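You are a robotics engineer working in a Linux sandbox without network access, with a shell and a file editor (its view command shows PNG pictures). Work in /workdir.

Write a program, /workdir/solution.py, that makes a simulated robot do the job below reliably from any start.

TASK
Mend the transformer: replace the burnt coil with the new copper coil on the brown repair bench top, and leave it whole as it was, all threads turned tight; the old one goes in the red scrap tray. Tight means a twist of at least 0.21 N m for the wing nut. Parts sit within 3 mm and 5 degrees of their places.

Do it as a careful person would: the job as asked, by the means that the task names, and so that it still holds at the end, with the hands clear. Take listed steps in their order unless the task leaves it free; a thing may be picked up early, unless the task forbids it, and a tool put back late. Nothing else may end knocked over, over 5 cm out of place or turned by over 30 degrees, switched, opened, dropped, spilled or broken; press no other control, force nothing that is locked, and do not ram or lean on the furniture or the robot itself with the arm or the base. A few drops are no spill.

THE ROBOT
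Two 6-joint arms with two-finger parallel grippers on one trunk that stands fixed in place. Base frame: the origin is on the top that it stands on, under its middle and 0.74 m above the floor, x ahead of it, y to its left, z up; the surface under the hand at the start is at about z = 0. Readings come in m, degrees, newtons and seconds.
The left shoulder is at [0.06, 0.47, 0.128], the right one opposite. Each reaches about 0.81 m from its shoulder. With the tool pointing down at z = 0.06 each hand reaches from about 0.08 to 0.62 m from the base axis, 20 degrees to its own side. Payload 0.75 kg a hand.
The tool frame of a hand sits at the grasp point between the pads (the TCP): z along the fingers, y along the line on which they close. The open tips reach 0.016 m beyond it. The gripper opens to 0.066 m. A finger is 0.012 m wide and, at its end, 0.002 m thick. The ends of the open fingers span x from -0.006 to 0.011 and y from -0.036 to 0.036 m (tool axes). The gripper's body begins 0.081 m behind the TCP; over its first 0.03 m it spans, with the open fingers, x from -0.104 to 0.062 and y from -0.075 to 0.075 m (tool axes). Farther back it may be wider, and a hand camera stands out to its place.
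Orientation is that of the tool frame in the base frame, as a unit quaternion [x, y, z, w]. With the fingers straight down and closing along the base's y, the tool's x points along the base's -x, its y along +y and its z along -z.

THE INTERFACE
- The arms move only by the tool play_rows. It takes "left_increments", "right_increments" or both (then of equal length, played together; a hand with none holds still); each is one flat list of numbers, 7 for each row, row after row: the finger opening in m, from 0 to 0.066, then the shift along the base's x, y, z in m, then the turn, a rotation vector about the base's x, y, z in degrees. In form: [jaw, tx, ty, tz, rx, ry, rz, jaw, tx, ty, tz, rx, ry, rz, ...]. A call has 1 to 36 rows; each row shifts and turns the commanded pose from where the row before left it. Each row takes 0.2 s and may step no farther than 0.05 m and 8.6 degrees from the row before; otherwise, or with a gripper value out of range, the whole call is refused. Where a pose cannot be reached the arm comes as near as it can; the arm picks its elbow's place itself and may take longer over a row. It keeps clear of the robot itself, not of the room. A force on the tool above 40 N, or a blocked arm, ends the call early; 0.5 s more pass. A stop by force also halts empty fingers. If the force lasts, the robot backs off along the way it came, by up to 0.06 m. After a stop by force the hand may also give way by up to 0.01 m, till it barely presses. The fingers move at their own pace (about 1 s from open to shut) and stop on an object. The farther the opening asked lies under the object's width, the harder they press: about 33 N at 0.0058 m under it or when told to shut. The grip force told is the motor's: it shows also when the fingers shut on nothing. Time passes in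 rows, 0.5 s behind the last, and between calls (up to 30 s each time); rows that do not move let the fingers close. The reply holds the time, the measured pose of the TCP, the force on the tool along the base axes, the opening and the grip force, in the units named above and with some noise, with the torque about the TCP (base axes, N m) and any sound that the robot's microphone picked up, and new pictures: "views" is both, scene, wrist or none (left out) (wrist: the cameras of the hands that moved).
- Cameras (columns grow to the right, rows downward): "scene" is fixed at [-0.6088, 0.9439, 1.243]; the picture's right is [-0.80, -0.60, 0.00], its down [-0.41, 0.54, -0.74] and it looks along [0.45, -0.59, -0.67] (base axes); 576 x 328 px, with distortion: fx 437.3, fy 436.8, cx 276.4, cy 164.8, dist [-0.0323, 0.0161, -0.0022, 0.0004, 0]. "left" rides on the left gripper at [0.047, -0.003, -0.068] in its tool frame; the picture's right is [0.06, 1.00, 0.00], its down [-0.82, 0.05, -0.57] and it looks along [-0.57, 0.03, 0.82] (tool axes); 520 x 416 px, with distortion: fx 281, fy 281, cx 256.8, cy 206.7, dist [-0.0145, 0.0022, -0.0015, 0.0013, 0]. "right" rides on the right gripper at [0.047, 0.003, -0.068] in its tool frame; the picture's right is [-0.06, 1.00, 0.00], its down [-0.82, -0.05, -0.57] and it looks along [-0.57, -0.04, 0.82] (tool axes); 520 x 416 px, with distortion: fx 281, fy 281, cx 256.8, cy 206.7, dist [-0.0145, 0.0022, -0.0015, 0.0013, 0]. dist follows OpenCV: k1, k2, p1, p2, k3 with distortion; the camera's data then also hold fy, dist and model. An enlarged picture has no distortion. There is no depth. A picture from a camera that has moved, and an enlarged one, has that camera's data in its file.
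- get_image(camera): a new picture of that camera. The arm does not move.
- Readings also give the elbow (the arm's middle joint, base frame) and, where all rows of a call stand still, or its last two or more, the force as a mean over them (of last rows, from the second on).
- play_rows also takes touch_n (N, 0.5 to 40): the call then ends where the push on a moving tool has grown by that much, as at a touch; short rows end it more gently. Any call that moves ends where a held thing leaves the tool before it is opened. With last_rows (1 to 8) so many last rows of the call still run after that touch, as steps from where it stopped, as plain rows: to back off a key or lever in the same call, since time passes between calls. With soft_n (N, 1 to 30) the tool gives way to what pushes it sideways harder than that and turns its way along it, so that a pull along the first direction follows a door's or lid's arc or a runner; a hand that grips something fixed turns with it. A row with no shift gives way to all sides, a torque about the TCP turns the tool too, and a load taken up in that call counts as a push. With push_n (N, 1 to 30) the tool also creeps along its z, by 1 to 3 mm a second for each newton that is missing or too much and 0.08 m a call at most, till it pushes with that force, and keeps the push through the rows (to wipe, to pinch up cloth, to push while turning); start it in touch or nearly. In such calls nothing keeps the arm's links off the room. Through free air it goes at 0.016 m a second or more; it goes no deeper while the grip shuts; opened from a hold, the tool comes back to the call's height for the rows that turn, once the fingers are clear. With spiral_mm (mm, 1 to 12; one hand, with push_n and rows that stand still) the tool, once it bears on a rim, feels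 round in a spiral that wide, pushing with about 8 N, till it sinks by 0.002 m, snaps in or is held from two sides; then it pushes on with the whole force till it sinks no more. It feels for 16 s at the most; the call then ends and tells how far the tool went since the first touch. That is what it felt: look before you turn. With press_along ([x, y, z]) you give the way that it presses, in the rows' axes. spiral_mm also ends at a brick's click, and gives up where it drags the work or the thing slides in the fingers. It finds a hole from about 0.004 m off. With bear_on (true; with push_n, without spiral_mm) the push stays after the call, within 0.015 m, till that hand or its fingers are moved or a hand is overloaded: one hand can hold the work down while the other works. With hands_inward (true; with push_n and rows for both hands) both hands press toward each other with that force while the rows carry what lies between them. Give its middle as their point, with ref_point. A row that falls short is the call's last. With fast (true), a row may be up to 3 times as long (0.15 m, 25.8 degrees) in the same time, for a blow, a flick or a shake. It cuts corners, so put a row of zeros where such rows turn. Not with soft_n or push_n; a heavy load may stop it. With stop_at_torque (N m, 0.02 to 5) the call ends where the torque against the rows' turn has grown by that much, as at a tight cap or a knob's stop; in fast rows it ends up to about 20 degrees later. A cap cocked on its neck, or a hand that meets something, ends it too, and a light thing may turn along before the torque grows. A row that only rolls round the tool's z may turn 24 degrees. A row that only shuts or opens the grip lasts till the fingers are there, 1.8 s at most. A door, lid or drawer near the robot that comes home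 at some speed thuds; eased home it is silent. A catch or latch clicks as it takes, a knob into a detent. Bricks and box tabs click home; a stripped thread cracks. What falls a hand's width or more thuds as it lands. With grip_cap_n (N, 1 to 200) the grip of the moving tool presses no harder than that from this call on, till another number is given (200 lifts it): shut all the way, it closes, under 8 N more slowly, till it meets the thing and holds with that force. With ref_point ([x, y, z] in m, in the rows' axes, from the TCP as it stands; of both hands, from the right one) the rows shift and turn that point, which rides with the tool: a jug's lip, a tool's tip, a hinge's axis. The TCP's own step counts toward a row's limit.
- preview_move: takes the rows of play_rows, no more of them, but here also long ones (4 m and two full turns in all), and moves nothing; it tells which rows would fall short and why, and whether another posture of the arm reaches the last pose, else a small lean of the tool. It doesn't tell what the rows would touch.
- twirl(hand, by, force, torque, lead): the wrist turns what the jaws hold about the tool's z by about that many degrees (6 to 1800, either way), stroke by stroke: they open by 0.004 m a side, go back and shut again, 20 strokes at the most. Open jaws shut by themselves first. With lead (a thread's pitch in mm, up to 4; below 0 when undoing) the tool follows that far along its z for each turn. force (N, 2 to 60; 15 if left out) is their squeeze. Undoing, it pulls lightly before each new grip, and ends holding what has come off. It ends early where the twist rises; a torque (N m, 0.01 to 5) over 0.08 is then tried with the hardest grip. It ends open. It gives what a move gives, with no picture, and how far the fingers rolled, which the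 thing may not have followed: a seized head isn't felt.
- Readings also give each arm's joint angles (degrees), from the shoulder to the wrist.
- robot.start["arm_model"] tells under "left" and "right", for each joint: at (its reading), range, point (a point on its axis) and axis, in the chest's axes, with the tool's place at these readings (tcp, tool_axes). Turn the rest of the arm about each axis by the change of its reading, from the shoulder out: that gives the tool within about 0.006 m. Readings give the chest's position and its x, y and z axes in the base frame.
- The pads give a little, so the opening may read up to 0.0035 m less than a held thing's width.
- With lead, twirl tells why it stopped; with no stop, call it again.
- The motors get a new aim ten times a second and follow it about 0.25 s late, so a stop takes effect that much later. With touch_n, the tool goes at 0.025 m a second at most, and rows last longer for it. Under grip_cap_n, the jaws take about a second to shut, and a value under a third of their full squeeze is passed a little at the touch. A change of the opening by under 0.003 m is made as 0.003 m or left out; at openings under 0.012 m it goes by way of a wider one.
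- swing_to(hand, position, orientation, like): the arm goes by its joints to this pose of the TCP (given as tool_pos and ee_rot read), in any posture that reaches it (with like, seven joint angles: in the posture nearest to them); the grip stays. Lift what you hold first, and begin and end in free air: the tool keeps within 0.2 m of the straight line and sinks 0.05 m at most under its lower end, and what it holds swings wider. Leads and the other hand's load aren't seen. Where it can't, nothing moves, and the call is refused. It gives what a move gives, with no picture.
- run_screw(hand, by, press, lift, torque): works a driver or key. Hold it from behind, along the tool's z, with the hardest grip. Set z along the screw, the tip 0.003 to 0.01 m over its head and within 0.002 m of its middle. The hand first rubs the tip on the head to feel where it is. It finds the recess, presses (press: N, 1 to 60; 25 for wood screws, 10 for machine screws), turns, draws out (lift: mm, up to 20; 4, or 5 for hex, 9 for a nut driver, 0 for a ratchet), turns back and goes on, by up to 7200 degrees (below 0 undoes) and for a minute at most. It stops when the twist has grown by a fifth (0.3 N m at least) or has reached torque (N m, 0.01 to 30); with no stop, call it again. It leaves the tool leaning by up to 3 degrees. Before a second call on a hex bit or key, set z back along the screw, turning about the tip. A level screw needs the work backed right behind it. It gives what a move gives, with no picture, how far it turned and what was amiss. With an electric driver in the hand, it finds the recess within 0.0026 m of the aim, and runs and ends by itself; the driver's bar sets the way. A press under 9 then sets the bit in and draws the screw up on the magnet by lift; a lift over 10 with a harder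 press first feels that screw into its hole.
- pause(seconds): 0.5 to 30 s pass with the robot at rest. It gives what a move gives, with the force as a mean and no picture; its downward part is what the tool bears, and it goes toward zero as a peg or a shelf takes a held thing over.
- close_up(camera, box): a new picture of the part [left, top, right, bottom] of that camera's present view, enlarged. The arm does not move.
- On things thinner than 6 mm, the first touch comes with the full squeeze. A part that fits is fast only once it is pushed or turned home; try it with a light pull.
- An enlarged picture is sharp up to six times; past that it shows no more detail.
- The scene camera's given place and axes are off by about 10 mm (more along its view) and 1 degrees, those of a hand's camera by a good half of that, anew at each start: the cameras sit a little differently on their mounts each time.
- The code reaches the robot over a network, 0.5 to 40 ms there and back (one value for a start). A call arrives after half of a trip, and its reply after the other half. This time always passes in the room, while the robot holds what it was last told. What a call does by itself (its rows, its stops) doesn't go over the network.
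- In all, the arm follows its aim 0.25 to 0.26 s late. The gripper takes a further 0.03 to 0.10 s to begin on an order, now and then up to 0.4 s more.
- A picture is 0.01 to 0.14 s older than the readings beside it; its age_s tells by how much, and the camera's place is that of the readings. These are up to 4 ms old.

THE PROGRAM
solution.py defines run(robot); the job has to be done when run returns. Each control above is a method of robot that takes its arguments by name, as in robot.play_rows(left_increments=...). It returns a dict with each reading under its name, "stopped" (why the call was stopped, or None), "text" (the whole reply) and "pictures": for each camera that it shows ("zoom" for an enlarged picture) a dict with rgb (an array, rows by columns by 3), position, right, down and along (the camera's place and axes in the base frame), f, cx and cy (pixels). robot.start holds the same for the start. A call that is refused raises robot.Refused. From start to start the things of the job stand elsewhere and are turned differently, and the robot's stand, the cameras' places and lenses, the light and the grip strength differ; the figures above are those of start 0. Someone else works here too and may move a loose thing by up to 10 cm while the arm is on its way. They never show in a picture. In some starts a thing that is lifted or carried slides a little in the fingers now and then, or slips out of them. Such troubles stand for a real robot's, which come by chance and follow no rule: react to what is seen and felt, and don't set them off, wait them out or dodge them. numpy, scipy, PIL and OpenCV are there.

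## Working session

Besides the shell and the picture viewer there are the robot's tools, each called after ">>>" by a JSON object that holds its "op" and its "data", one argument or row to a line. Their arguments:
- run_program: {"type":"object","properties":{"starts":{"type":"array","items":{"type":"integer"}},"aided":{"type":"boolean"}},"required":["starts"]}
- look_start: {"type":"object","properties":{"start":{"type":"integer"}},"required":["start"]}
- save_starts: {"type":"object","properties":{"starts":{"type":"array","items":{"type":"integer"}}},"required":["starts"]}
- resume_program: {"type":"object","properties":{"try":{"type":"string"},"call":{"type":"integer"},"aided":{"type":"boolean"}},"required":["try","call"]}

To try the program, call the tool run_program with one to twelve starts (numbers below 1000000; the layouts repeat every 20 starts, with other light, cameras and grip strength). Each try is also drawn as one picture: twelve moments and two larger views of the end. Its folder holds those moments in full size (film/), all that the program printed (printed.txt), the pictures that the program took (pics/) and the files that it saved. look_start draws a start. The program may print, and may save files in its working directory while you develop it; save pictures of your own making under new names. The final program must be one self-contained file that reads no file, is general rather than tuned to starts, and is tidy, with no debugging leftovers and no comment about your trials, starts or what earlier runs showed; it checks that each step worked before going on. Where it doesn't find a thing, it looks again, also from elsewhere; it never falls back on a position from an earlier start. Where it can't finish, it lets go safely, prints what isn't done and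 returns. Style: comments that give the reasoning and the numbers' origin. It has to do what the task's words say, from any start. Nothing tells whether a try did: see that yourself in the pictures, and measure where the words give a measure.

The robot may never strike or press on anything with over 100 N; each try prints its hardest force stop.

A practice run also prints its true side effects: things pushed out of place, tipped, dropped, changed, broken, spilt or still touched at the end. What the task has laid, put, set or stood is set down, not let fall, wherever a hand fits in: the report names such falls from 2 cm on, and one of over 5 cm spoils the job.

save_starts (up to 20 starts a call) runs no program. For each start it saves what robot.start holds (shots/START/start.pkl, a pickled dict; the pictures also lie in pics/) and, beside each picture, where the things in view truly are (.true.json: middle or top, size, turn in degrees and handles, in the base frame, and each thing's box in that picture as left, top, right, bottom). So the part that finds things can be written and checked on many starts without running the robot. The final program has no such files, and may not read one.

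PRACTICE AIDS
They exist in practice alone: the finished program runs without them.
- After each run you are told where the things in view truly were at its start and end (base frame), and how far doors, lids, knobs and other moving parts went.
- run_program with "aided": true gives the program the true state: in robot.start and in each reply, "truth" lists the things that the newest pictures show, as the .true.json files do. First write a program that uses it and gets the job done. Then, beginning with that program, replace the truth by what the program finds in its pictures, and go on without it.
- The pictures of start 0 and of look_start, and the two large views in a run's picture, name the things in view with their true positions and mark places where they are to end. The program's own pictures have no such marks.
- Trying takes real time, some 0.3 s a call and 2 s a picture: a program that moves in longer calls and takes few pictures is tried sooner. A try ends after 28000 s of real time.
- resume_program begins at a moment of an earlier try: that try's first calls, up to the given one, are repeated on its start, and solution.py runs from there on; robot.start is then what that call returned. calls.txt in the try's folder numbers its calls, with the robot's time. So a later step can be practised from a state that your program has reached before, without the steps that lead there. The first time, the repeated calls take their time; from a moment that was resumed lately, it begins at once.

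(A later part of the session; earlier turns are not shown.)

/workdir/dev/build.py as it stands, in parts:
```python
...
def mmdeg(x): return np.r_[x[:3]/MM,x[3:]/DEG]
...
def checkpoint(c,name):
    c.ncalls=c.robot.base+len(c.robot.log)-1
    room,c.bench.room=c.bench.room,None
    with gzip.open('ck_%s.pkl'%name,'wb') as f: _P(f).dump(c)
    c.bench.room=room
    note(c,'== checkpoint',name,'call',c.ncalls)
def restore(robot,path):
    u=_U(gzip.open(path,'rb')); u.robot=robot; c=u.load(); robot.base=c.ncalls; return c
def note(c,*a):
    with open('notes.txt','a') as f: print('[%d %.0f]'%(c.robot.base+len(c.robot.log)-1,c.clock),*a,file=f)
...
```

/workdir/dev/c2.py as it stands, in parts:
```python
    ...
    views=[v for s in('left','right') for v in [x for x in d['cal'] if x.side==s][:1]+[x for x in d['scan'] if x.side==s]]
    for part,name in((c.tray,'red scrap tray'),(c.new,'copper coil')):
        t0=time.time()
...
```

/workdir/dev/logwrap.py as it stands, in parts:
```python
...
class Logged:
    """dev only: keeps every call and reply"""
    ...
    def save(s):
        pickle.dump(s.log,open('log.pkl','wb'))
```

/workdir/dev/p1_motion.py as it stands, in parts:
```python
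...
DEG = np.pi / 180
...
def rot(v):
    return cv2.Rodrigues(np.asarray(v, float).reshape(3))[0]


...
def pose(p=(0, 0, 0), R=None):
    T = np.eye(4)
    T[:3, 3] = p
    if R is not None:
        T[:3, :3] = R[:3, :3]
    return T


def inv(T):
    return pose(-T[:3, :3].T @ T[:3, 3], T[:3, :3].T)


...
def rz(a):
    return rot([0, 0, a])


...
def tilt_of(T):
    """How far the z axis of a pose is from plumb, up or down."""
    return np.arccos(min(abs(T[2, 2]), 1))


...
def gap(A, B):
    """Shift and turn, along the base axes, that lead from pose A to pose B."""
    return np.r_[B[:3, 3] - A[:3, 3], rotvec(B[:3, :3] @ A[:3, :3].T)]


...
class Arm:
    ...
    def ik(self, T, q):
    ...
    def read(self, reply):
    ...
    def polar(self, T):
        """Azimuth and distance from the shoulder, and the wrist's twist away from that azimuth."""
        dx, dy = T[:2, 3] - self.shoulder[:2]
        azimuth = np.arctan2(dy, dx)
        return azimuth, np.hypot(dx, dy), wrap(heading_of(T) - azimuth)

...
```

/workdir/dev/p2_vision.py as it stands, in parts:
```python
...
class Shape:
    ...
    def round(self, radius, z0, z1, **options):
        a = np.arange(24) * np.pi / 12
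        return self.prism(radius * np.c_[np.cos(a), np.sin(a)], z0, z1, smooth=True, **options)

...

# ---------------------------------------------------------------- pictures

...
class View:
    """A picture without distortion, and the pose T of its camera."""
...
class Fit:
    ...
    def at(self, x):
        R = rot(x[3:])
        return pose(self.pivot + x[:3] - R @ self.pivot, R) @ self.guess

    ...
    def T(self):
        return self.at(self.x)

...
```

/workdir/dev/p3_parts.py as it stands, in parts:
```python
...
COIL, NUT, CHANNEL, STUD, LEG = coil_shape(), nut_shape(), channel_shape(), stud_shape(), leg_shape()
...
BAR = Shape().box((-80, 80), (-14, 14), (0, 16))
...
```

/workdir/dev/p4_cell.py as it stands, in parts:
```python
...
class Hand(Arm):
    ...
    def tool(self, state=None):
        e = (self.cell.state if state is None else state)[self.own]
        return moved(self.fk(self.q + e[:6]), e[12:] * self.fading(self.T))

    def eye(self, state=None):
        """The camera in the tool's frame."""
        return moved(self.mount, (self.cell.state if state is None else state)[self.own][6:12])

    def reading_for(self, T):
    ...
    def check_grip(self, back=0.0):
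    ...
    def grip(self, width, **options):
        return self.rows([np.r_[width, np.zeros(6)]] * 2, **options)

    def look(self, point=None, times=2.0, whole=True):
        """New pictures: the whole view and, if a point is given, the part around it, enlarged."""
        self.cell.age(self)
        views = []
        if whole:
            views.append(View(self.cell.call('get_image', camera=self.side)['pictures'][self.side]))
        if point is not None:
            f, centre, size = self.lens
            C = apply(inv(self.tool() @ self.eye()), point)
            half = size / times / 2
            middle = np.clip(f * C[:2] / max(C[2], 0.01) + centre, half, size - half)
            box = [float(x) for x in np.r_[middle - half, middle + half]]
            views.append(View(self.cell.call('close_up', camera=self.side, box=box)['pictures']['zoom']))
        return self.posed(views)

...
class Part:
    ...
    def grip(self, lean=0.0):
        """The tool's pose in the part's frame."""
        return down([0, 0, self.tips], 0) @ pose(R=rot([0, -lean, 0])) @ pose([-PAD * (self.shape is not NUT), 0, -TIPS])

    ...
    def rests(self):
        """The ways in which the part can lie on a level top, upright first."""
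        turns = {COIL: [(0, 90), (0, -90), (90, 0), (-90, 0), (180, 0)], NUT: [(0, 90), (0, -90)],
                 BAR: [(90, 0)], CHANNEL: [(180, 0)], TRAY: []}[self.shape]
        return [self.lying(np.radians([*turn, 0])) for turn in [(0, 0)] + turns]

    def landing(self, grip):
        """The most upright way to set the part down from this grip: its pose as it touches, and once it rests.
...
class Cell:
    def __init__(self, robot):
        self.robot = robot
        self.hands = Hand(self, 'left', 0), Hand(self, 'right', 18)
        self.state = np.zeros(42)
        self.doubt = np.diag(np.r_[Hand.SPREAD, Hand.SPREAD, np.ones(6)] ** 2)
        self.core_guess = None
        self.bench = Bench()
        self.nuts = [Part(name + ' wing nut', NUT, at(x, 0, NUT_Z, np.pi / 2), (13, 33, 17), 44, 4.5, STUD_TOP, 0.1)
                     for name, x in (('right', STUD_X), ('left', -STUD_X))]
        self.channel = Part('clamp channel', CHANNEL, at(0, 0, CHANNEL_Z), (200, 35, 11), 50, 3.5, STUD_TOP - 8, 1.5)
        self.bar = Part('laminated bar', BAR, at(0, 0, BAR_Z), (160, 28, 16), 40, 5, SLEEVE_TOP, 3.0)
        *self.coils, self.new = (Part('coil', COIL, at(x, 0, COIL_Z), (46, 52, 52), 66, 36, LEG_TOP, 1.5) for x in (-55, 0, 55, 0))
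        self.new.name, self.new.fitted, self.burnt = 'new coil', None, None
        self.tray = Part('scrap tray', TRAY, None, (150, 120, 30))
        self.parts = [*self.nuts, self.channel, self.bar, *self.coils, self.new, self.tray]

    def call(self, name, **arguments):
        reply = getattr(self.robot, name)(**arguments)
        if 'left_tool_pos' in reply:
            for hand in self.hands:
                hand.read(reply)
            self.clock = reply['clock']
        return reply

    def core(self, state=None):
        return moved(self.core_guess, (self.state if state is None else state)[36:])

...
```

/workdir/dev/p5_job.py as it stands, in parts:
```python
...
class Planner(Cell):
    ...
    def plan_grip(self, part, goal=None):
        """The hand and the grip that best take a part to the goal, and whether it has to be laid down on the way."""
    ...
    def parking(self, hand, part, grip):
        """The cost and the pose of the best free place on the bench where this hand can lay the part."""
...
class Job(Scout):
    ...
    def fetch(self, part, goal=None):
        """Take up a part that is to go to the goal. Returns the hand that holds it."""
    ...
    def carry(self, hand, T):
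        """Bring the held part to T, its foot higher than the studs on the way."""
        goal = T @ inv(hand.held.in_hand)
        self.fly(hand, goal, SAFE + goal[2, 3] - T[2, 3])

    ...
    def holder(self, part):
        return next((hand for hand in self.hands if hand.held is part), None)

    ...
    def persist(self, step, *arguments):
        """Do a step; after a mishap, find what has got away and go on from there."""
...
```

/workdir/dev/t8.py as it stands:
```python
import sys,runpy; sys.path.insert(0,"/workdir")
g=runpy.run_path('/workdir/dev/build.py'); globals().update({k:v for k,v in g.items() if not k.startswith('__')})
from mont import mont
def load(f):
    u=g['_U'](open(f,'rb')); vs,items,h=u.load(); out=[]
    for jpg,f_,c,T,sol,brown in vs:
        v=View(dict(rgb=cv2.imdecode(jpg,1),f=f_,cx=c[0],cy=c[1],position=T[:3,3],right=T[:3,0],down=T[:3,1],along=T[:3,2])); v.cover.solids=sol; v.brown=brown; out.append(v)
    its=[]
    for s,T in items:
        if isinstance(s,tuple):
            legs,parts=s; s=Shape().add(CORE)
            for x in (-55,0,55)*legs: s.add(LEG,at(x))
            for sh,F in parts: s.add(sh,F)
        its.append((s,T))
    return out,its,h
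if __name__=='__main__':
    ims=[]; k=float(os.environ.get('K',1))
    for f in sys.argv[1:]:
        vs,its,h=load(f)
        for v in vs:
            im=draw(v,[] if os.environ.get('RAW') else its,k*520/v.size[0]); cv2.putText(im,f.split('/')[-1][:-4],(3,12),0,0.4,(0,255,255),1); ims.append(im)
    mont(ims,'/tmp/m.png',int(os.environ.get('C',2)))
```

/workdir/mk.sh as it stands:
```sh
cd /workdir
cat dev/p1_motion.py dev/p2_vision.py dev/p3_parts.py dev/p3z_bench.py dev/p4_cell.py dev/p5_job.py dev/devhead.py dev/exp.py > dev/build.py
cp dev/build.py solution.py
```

```bash
cd /workdir; cat > dev/exp.py <<'EOF'

def truths(c,hand,name):
    out=[]
    for cam in ('scene',hand.side):
        r=c.call('get_image',camera=cam)
        out+=[(np.round(np.array(t['centre'])*1000).tolist(),t.get('yaw'),t.get('tilt')) for t in r.get('truth',[]) if t['name']==name and np.hypot(*(np.array(t['centre'][:2])-hand.T[:2,3]))<0.2]
    return out
def run(robot):
    import traceback
    robot=Logged(robot)
    c=Job(robot); c.sv=View(robot.start['pictures']['scene']); c.step=0; c.clock=0
    rng=np.random.default_rng(int(abs(robot.start['left_tool_pos'][0])*1e4))
    try:
        c.persist(c.begin); c.persist(c.survey); checkpoint(c,'01')
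        for part,name,n in ((c.new,'copper coil',3),(c.nuts[0],'wing nut',4)):
            if part.shape is NUT: c.persist(c.lay_aside,part); checkpoint(c,'02')
            for k in range(n):
                state=[False]
                def dropstep():
                    hand=c.fetch(part,c.core()@part.seat)
                    if state[0]: note(c,'RECOVERED'); return
                    spot=c.parking(hand,part,inv(part.in_hand))[1]
                    a=rng.uniform(0,6.3); t=rng.uniform(10,35)*DEG*(part.shape is COIL)
                    c.carry(hand,spot@pose([rng.normal()*0.02,rng.normal()*0.02,0.12],rot([t*np.cos(a),t*np.sin(a),0])))
                    state[0]=True; hand.grip(part.opening); c.call('pause',seconds=1.0)
                    note(c,'DROP',name,mmdeg(gap(np.eye(4),hand.tool()@part.in_hand))[:3],'->',truths(c,hand,name))
                    hand.check_grip()
                try: c.persist(dropstep)
                except Failed as e: note(c,'FAILED',e); break
            if c.holder(part): c.persist(c.lay_aside,part)
        print('done')
    except Exception as e:
        print('step',c.step,repr(e)); note(c,traceback.format_exc())
    finally:
        robot.save()
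EOF
sh mk.sh; cat > /tmp/k.py <<'EOF'
import sys,types,pickle; sys.path.insert(0,'/workdir/dev')
exec(open('/workdir/dev/t8.py').read().split("if __name__")[0])
start=pickle.load(open('/workdir/shots/14/start.pkl','rb'))
rb=types.SimpleNamespace(start=start,base=0,log=[0])
c=restore(rb,'/workdir/runs/036_start14/ck_06.pkl')
G=Job.plan_grip.__globals__; G['note']=lambda c,*a:print(*a)
G['Hand'].reaches=lambda s,T:True; G['Planner'].use=lambda s,h:None
for p in c.parts: p.missed=[]; p.long=p.shape in(BAR,CHANNEL)
t=time.time(); h,g,m=c.plan_grip(c.new,c.core()@c.new.seat); print(time.time()-t)
for part in (c.new,c.nuts[0]):
  for rest in part.rests():
    for yaw in (0,90,180,270):
        part.T=pose([0.1,-0.2,0],rz(yaw*DEG))@rest
        if part is not c.new: part.T=pose([0.1,-0.2,0],rz(yaw*DEG))@rest@at(0,turn=18*DEG)
        h,g,m=c.plan_grip(part,c.core()@part.seat); touch,r=part.landing(g); cost,spot=c.parking(h,part,g); T=spot@touch@g
        print('     -> touch %.0f rest %.0f tool tilt %.0f twist %.0f park %.1f'%(np.arccos(touch[2,2])/DEG,np.arccos(r[2,2])/DEG,tilt_of(T)/DEG,h.polar(T)[2]/DEG,cost), np.degrees(h.ik(h.reading_for(part.T@g),h.q)).round(), np.degrees(h.ik(h.reading_for(T),h.q)).round())
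  part.T=None
EOF
python3 /tmp/k.py
```

```text
plan new coil 1.4 right  twist -72 tilt 0 lean 0 across 180 others [216.8, 1.4, 162.2, 17.1]
1.0859131813049316
plan new coil 0.0 right  twist -81 tilt 0 lean 0 across -0 others [67.3, 0.0, 31.8, 15.8]
     -> touch 0 rest 0 tool tilt 0 twist -75 park 0.8 [ 81.  -6. 131.  -1.  53.  80.] [79. 22. 93. -1. 64. 74.]
plan new coil 0.0 right  twist 8 tilt 0 lean 0 across -0 others [26.6, 0.0, 31.8, 15.8]
     -> touch 0 rest 0 tool tilt 0 twist -75 park 0.8 [ 82.  -5. 131.  -1.  53.  -9.] [79. 22. 93. -1. 64. 74.]
plan new coil 0.0 right  twist -81 tilt 0 lean 0 across 180 others [67.3, 0.0, 31.8, 15.8]
     -> touch 0 rest 0 tool tilt 0 twist -75 park 0.8 [ 81.  -6. 131.  -1.  53.  80.] [79. 22. 93. -1. 64. 74.]
plan new coil 0.0 right  twist 8 tilt 0 lean 0 across 180 others [26.6, 0.0, 31.8, 15.8]
     -> touch 0 rest 0 tool tilt 0 twist -75 park 0.8 [ 82.  -5. 131.  -1.  53.  -9.] [79. 22. 93. -1. 64. 74.]
plan new coil 17.3 right MAKESHIFT twist -79 tilt 35 lean 55 across -0 others [951.1, 868.8, 84.1, 17.3]
     -> touch 13 rest 0 tool tilt 42 twist 76 park 1.7 [ 59.  10. 127.  31.  66.  39.] [  94.   10.  127.   47.   61. -132.]
plan new coil 17.9 right MAKESHIFT twist 8 tilt 35 lean 55 across -0 others [936.8, 926.3, 33.0, 17.9]
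     -> touch 13 rest 0 tool tilt 42 twist 76 park 1.7 [ 85.  21. 108.  -4.  84.  -5.] [  94.   10.  127.   47.   61. -132.]
plan new coil 17.3 right MAKESHIFT twist -82 tilt 35 lean 55 across 180 others [916.5, 853.6, 76.1, 17.3]
     -> touch 13 rest 0 tool tilt 42 twist -24 park 1.2 [107.   4. 134. -40.  58. 131.] [-13.  22. 109.  10.  89.  11.]
plan new coil 23.8 right MAKESHIFT twist 9 tilt 30 lean 60 across 180 others [1383.8, 1062.6, 40.2, 23.8]
     -> touch 18 rest 0 tool tilt 42 twist -24 park 1.2 [ 77. -17. 155.  28.  13. -40.] [-13.  25. 103.  10.  91.  12.]
plan new coil 17.3 right MAKESHIFT twist -82 tilt 35 lean 55 across -0 others [916.5, 853.6, 76.1, 17.3]
     -> touch 13 rest 0 tool tilt 42 twist -24 park 1.2 [107.   4. 134. -40.  58. 131.] [-13.  22. 109.  10.  89.  11.]
plan new coil 23.8 right MAKESHIFT twist 9 tilt 30 lean 60 across -0 others [1383.8, 1062.6, 40.2, 23.8]
     -> touch 18 rest 0 tool tilt 42 twist -24 park 1.2 [ 77. -17. 155.  28.  13. -40.] [-13.  25. 103.  10.  91.  12.]
plan new coil 17.3 right MAKESHIFT twist -79 tilt 35 lean 55 across 180 others [951.1, 868.8, 84.1, 17.3]
     -> touch 13 rest 0 tool tilt 42 twist 76 park 1.7 [ 59.  10. 127.  31.  66.  39.] [  94.   10.  127.   47.   61. -132.]
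plan new coil 17.9 right MAKESHIFT twist 8 tilt 35 lean 55 across 180 others [936.8, 926.3, 33.0, 17.9]
     -> touch 13 rest 0 tool tilt 42 twist 76 park 1.7 [ 85.  21. 108.  -4.  84.  -5.] [  94.   10.  127.   47.   61. -132.]
plan new coil 23.5 right MAKESHIFT twist 9 tilt 30 lean 60 across 90 others [2737.3, 2487.1, 39.8, 23.5]
     -> touch 18 rest 0 tool tilt 42 twist -24 park 1.2 [ 77. -17. 155.  26.  14. -38.] [-13.  25. 103.  10.  91.  12.]
plan new coil 17.3 right MAKESHIFT twist -79 tilt 35 lean 55 across -90 others [2438.2, 2402.7, 84.1, 17.3]
     -> touch 13 rest 0 tool tilt 42 twist 76 park 1.7 [ 59.   9. 127.  31.  66.  39.] [  94.   10.  127.   47.   61. -132.]
plan new coil 17.5 right MAKESHIFT twist 8 tilt 35 lean 55 across -90 others [2468.6, 2402.7, 32.6, 17.5]
     -> touch 13 rest 0 tool tilt 42 twist 76 park 1.7 [ 85.  21. 108.  -4.  85.  -5.] [  94.   10.  127.   47.   61. -132.]
plan new coil 17.3 right MAKESHIFT twist -82 tilt 35 lean 55 across 90 others [2422.5, 2402.8, 76.1, 17.3]
     -> touch 13 rest 0 tool tilt 42 twist -24 park 1.2 [107.   4. 134. -40.  59. 131.] [-13.  22. 109.  10.  89.  11.]
plan new coil 17.5 right MAKESHIFT twist 8 tilt 35 lean 55 across 90 others [2477.1, 2401.3, 32.6, 17.5]
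     -> touch 13 rest 0 tool tilt 42 twist 76 park 1.7 [ 85.  21. 108.  -4.  85.  -5.] [  94.   10.  127.   47.   61. -132.]
plan new coil 17.3 right MAKESHIFT twist -82 tilt 35 lean 55 across -90 others [2422.5, 2402.8, 76.1, 17.3]
     -> touch 13 rest 0 tool tilt 42 twist -24 park 1.2 [107.   4. 134. -40.  59. 131.] [-13.  22. 109.  10.  89.  11.]
plan new coil 23.5 right MAKESHIFT twist 9 tilt 30 lean 60 across -90 others [2737.2, 2489.1, 39.8, 23.5]
     -> touch 18 rest 0 tool tilt 42 twist -24 park 1.2 [ 77. -17. 155.  26.  14. -38.] [-13.  25. 103.  10.  91.  12.]
plan new coil 17.3 right MAKESHIFT twist -79 tilt 35 lean 55 across 90 others [2438.2, 2416.5, 84.1, 17.3]
     -> touch 13 rest 0 tool tilt 42 twist 76 park 1.7 [ 59.   9. 127.  31.  66.  39.] [  94.   10.  127.   47.   61. -132.]
plan new coil 25.2 right MAKESHIFT twist 8 tilt 35 lean 145 across 90 others [11882.1, 11833.6, 40.3, 25.2]
     -> touch 103 rest 90 tool tilt 42 twist 76 park 1.7 [ 85.  20. 108.  -4.  86.  -5.] [  94.   10.  127.   47.   61. -132.]
plan new coil 25.2 right MAKESHIFT twist 8 tilt 35 lean 145 across 180 others [11850.0, 11839.1, 40.3, 25.2]
     -> touch 103 rest 90 tool tilt 42 twist 76 park 1.8 [ 85.  20. 108.  -4.  86.  -5.] [  98.   10.  128.   48.   60. -132.]
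plan new coil 25.2 right MAKESHIFT twist 8 tilt 35 lean 145 across -90 others [11882.1, 11833.6, 40.3, 25.2]
     -> touch 103 rest 90 tool tilt 42 twist 76 park 1.7 [ 85.  20. 108.  -4.  86.  -5.] [  94.   10.  127.   47.   61. -132.]
plan new coil 25.2 right MAKESHIFT twist 8 tilt 35 lean 145 across -0 others [11850.0, 11839.1, 40.3, 25.2]
     -> touch 103 rest 90 tool tilt 42 twist 76 park 1.8 [ 85.  20. 108.  -4.  86.  -5.] [  98.   10.  128.   48.   60. -132.]
plan right wing nut 1.0 right  twist -64 tilt 0 lean 0 across -0 others [107.8, 1.0, 35.1, 15.4]
     -> touch 0 rest 0 tool tilt 0 twist 0 park 0.4 [ 82.  -1. 135.  -1.  45.  63.] [ 84.  13. 116.  -1.  50.  -1.]
plan right wing nut 2.0 right  twist 26 tilt 0 lean 0 across -0 others [108.5, 2.0, 32.3, 15.9]
     -> touch 0 rest 0 tool tilt 0 twist 0 park 0.4 [ 82.  -1. 135.  -1.  45. -27.] [ 84.  13. 116.  -1.  50.  -1.]
plan right wing nut 1.0 right  twist -64 tilt 0 lean 0 across 180 others [107.8, 1.0, 35.1, 15.4]
     -> touch 0 rest 0 tool tilt 0 twist 0 park 0.4 [ 82.  -1. 135.  -1.  45.  63.] [ 84.  13. 116.  -1.  50.  -1.]
plan right wing nut 2.0 right  twist 26 tilt 0 lean 0 across 180 others [108.5, 2.0, 32.3, 15.9]
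     -> touch 0 rest 0 tool tilt 0 twist 0 park 0.4 [ 82.  -1. 135.  -1.  45. -27.] [ 84.  13. 116.  -1.  50.  -1.]
plan right wing nut 17.9 right MAKESHIFT twist -79 tilt 30 lean 60 across -20 others [2562.3, 2457.3, 82.0, 17.9]
     -> touch 18 rest 0 tool tilt 42 twist -76 park 1.2 [ 62.  11. 127.  28.  61.  43.] [ 98.  18. 120. -50.  59. 129.]
plan right wing nut 18.1 right MAKESHIFT twist 8 tilt 35 lean 55 across -20 others [2571.2, 2514.2, 35.7, 18.1]
     -> touch 13 rest 0 tool tilt 42 twist -76 park 1.2 [ 86.  24. 108.  -5.  82.  -3.] [ 98.  18. 120. -50.  59. 129.]
plan right wing nut 18.4 right MAKESHIFT twist 96 tilt 36 lean 55 across -10 others [2549.1, 2462.2, 49.3, 18.4]
     -> touch 13 rest 0 tool tilt 42 twist -76 park 1.2 [107.  11. 130. -36.  61. -53.] [ 98.  18. 120. -50.  59. 129.]
plan right wing nut 25.0 right MAKESHIFT twist 8 tilt 5 lean 95 across 160 others [3036.5, 2716.9, 41.9, 25.0]
     -> touch 90 rest 90 tool tilt 5 twist 100 park 1.3 [ 81.   3. 131.   1.  50. -11.] [ 83.  16. 112.  -7.  51. -94.]
plan right wing nut 18.4 right MAKESHIFT twist 96 tilt 36 lean 55 across 170 others [2549.1, 2462.2, 49.3, 18.4]
     -> touch 13 rest 0 tool tilt 42 twist -76 park 1.2 [107.  11. 130. -36.  61. -53.] [ 98.  18. 120. -50.  59. 129.]
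plan right wing nut 25.0 right MAKESHIFT twist 8 tilt 5 lean 95 across -20 others [3036.5, 2716.9, 41.9, 25.0]
     -> touch 90 rest 90 tool tilt 5 twist 100 park 1.3 [ 81.   3. 131.   1.  50. -11.] [ 83.  16. 112.  -7.  51. -94.]
plan right wing nut 17.9 right MAKESHIFT twist -79 tilt 30 lean 60 across 160 others [2562.3, 2457.3, 82.0, 17.9]
     -> touch 18 rest 0 tool tilt 42 twist -76 park 1.2 [ 62.  11. 127.  28.  61.  43.] [ 98.  18. 120. -50.  59. 129.]
plan right wing nut 18.1 right MAKESHIFT twist 8 tilt 35 lean 55 across 160 others [2571.2, 2514.2, 35.7, 18.1]
     -> touch 13 rest 0 tool tilt 42 twist -76 park 1.2 [ 86.  24. 108.  -5.  82.  -3.] [ 98.  18. 120. -50.  59. 129.]
```

>>> {"op": "run_program", "data": {
  "starts": [14,1,2,5,8,10],
  "aided": true
}}

```text
start 14: the program ran to its end; ended at 693 s after 489 calls; force stops 15, the hardest at 55 N; side effects: none; picture: runs/038_start14/film.png
truly, at the start (base frame, m): copper coil middle [0.255, 0.015, 0.056], turned -90.0 degrees; copper coil middle [0.195, -0.374, 0.03], turned -38.0 degrees; copper coil middle [0.255, -0.095, 0.056], turned -90.0 degrees; clamp channel middle [0.255, -0.04, 0.093], turned -90.0 degrees; wing nut middle [0.255, 0.046, 0.107], turned -90.0 degrees; wing nut middle [0.255, -0.126, 0.107], turned -90.0 degrees; burnt coil middle [0.255, -0.04, 0.056], turned -90.0 degrees; red scrap tray top [0.285, 0.235, 0.004], turned -90.0 degrees; leaflet middle [0.454, -0.175, 0.133], turned -90.0 degrees; transformer core middle [0.255, -0.04, 0.057], turned -90.0 degrees; red scrap tray middle [0.285, 0.235, 0.015], turned -90.0 degrees; yellow wound tooth middle [-0.015, -0.3, 0.034], turned -84.0 degrees
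truly, at the end (base frame, m): copper coil middle [0.255, 0.015, 0.056], turned -90.0 degrees; copper coil middle [0.098, -0.205, 0.03], turned -7.0 degrees; copper coil middle [0.256, -0.094, 0.056], turned -90.0 degrees; laminated bar middle [0.255, -0.039, 0.088], turned -90.0 degrees; clamp channel middle [0.255, -0.039, 0.093], turned -90.0 degrees; wing nut middle [0.255, 0.046, 0.107], turned -90.0 degrees; wing nut middle [0.255, -0.126, 0.108], turned -55.0 degrees; burnt coil middle [0.255, -0.04, 0.056], turned -90.0 degrees; red scrap tray top [0.285, 0.235, 0.004], turned -90.0 degrees; yellow wound tooth middle [-0.015, -0.3, 0.034], turned -84.0 degrees; transformer core middle [0.255, -0.04, 0.057], turned -90.0 degrees; red scrap tray middle [0.285, 0.235, 0.015], turned -90.0 degrees
step 0 Failed('the right wing nut is nowhere to be seen')

start 1: the program ran to its end; ended at 1185 s after 817 calls; force stops 32, the hardest at 50 N; side effects: none; picture: runs/038_start1/film.png
truly, at the start (base frame, m): copper coil middle [0.255, 0.065, 0.056], turned -90.0 degrees; copper coil middle [0.2, -0.216, 0.03], turned -18.0 degrees; copper coil middle [0.255, -0.045, 0.056], turned -90.0 degrees; clamp channel middle [0.255, 0.01, 0.093], turned -90.0 degrees; wing nut middle [0.255, 0.096, 0.107], turned -90.0 degrees; wing nut middle [0.255, -0.076, 0.107], turned -90.0 degrees; burnt coil middle [0.255, 0.01, 0.056], turned -90.0 degrees; red scrap tray top [0.285, 0.285, 0.004], turned -90.0 degrees; transformer core middle [0.255, 0.01, 0.057], turned -90.0 degrees; leaflet middle [0.508, 0.052, 0.133], turned -94.0 degrees; red scrap tray middle [0.285, 0.285, 0.015], turned -90.0 degrees; yellow wound tooth middle [-0.015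, -0.25, 0.034], turned -84.0 degrees
truly, at the end (base frame, m): copper coil middle [0.255, 0.065, 0.056], turned -90.0 degrees; copper coil middle [0.133, -0.188, 0.03], turned 99.0 degrees; copper coil middle [0.255, -0.045, 0.056], turned -90.0 degrees; clamp channel middle [0.255, 0.01, 0.094], turned -90.0 degrees; wing nut middle [0.26, -0.195, 0.009], turned -175.0 degrees; burnt coil middle [0.255, 0.01, 0.056], turned -90.0 degrees; transformer core middle [0.255, 0.01, 0.057], turned -90.0 degrees; red scrap tray middle [0.285, 0.285, 0.015], turned -90.0 degrees; yellow wound tooth middle [-0.015, -0.25, 0.034], turned -84.0 degrees; leaflet middle [0.51, 0.056, 0.133], turned -94.0 degrees
done

start 2: the program ran to its end; ended at 1213 s after 840 calls; force stops 0; side effects: none; picture: runs/038_start2/film.png
truly, at the start (base frame, m): copper coil middle [0.155, 0.015, 0.056], turned -90.0 degrees; copper coil middle [0.077, -0.316, 0.03], turned -47.0 degrees; copper coil middle [0.155, -0.095, 0.056], turned -90.0 degrees; laminated bar middle [0.155, -0.04, 0.088], turned -90.0 degrees; clamp channel middle [0.155, -0.04, 0.093], turned -90.0 degrees; wing nut middle [0.155, 0.046, 0.107], turned -90.0 degrees; wing nut middle [0.155, -0.126, 0.107], turned -90.0 degrees; burnt coil middle [0.155, -0.04, 0.056], turned -90.0 degrees; red scrap tray top [0.185, 0.235, 0.004], turned -90.0 degrees; leaflet middle [0.4, -0.2, 0.133], turned -76.0 degrees; transformer core middle [0.155, -0.04, 0.057], turned -90.0 degrees; red scrap tray middle [0.185, 0.235, 0.015], turned -90.0 degrees
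truly, at the end (base frame, m): copper coil middle [0.155, 0.012, 0.056], turned -90.0 degrees; copper coil middle [0.005, -0.221, 0.03], turned 34.0 degrees; copper coil middle [0.155, -0.098, 0.056], turned -90.0 degrees; laminated bar middle [0.155, -0.043, 0.088], turned -90.0 degrees; clamp channel middle [0.155, -0.043, 0.094], turned -90.0 degrees; wing nut middle [0.155, 0.043, 0.107], turned -90.0 degrees; wing nut middle [0.189, -0.249, 0.009], turned -31.0 degrees; burnt coil middle [0.155, -0.043, 0.056], turned -90.0 degrees; red scrap tray top [0.185, 0.235, 0.004], turned -90.0 degrees; transformer core middle [0.155, -0.043, 0.057], turned -90.0 degrees; leaflet middle [0.4, -0.2, 0.133], turned -76.0 degrees; red scrap tray middle [0.185, 0.235, 0.015], turned -90.0 degrees; yellow wound tooth middle [-0.115, -0.3, 0.034], turned -84.0 degrees
done

start 5: the program ran to its end; ended at 635 s after 426 calls; force stops 0; side effects: none; picture: runs/038_start5/film.png
truly, at the start (base frame, m): copper coil middle [0.205, 0.065, 0.056], turned -90.0 degrees; copper coil middle [0.317, -0.06, 0.03], turned -166.0 degrees; copper coil middle [0.205, -0.045, 0.056], turned -90.0 degrees; laminated bar middle [0.205, 0.01, 0.088], turned -90.0 degrees; clamp channel middle [0.205, 0.01, 0.093], turned -90.0 degrees; wing nut middle [0.205, 0.096, 0.107], turned -90.0 degrees; wing nut middle [0.205, -0.076, 0.107], turned -90.0 degrees; burnt coil middle [0.205, 0.01, 0.056], turned -90.0 degrees; red scrap tray top [0.235, 0.285, 0.004], turned -90.0 degrees; transformer core middle [0.205, 0.01, 0.057], turned -90.0 degrees; leaflet middle [0.482, -0.03, 0.133], turned -83.0 degrees; red scrap tray middle [0.235, 0.285, 0.015],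 turned -90.0 degrees
truly, at the end (base frame, m): copper coil middle [0.205, 0.065, 0.056], turned -90.0 degrees; copper coil middle [0.064, -0.045, 0.026], turned -30.0 degrees; copper coil middle [0.205, -0.045, 0.056], turned -90.0 degrees; laminated bar middle [0.205, 0.01, 0.088], turned -90.0 degrees; clamp channel middle [0.205, 0.01, 0.094], turned -90.0 degrees; wing nut middle [0.205, 0.096, 0.107], turned -90.0 degrees; wing nut middle [0.104, -0.159, 0.009], turned -7.0 degrees; burnt coil middle [0.205, 0.01, 0.056], turned -90.0 degrees; red scrap tray top [0.235, 0.285, 0.004], turned -90.0 degrees; yellow wound tooth middle [-0.065, -0.25, 0.034], turned -84.0 degrees; transformer core middle [0.205, 0.01, 0.057], turned -90.0 degrees; red scrap tray middle [0.235, 0.285, 0.015], turned -90.0 degrees; leaflet middle [0.482, -0.03, 0.133], turned -83.0 degrees
done

start 8: the program ran to its end; ended at 1957 s after 1024 calls; force stops 18, the hardest at 50 N; side effects: none; picture: runs/038_start8/film.png
truly, at the start (base frame, m): copper coil middle [0.155, 0.015, 0.056], turned -90.0 degrees; copper coil middle [-0.042, -0.162, 0.03], turned 56.0 degrees; copper coil middle [0.155, -0.095, 0.056], turned -90.0 degrees; clamp channel middle [0.155, -0.04, 0.093], turned -90.0 degrees; wing nut middle [0.155, 0.046, 0.107], turned -90.0 degrees; wing nut middle [0.155, -0.126, 0.107], turned -90.0 degrees; burnt coil middle [0.155, -0.04, 0.056], turned -90.0 degrees; red scrap tray top [0.185, 0.235, 0.004], turned -90.0 degrees; leaflet middle [0.448, 0.033, 0.133], turned -97.0 degrees; transformer core middle [0.155, -0.04, 0.057], turned -90.0 degrees; red scrap tray middle [0.185, 0.235, 0.015], turned -90.0 degrees
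truly, at the end (base frame, m): copper coil middle [0.156, 0.015, 0.056], turned -89.0 degrees; copper coil middle [0.284, -0.479, 0.03], turned -13.0 degrees; copper coil middle [0.158, -0.095, 0.056], turned -89.0 degrees; laminated bar middle [0.157, -0.04, 0.088], turned -89.0 degrees; clamp channel middle [0.157, -0.04, 0.094], turned -89.0 degrees; wing nut middle [0.155, 0.046, 0.107], turned -89.0 degrees; wing nut middle [0.121, -0.068, 0.009], turned 67.0 degrees; burnt coil middle [0.157, -0.04, 0.056], turned -91.0 degrees; red scrap tray top [0.185, 0.235, 0.004], turned -90.0 degrees; leaflet middle [0.476, 0.031, 0.133], turned -90.0 degrees; transformer core middle [0.157, -0.04, 0.057], turned -89.0 degrees; red scrap tray middle [0.185, 0.235, 0.015], turned -90.0 degrees
done

start 10: the program ran to its end; ended at 576 s after 404 calls; force stops 0; side effects: none; picture: runs/038_start10/film.png
truly, at the start (base frame, m): copper coil middle [0.155, 0.015, 0.056], turned -90.0 degrees; copper coil middle [0.048, -0.107, 0.03], turned 100.0 degrees; copper coil middle [0.155, -0.095, 0.056], turned -90.0 degrees; clamp channel middle [0.155, -0.04, 0.093], turned -90.0 degrees; wing nut middle [0.155, 0.046, 0.107], turned -90.0 degrees; wing nut middle [0.155, -0.126, 0.107], turned -90.0 degrees; burnt coil middle [0.155, -0.04, 0.056], turned -90.0 degrees; red scrap tray top [0.185, 0.235, 0.004], turned -90.0 degrees; leaflet middle [0.336, -0.143, 0.133], turned -94.0 degrees; red scrap tray middle [0.185, 0.235, 0.015], turned -90.0 degrees; transformer core middle [0.155, -0.04, 0.057], turned -90.0 degrees
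truly, at the end (base frame, m): copper coil middle [0.155, 0.015, 0.056], turned -90.0 degrees; copper coil middle [0.053, -0.081, 0.023], turned 68.0 degrees; copper coil middle [0.155, -0.095, 0.056], turned -90.0 degrees; clamp channel middle [0.155, -0.04, 0.094], turned -90.0 degrees; wing nut middle [0.155, 0.046, 0.107], turned -90.0 degrees; wing nut middle [0.041, -0.2, 0.009], turned 6.0 degrees; burnt coil middle [0.155, -0.04, 0.056], turned -90.0 degrees; red scrap tray top [0.185, 0.235, 0.004], turned -90.0 degrees; yellow wound tooth middle [-0.115, -0.3, 0.034], turned -84.0 degrees; transformer core middle [0.155, -0.04, 0.057], turned -90.0 degrees; red scrap tray middle [0.185, 0.235, 0.015], turned -90.0 degrees; leaflet middle [0.336, -0.143, 0.133], turned -94.0 degrees
done
```

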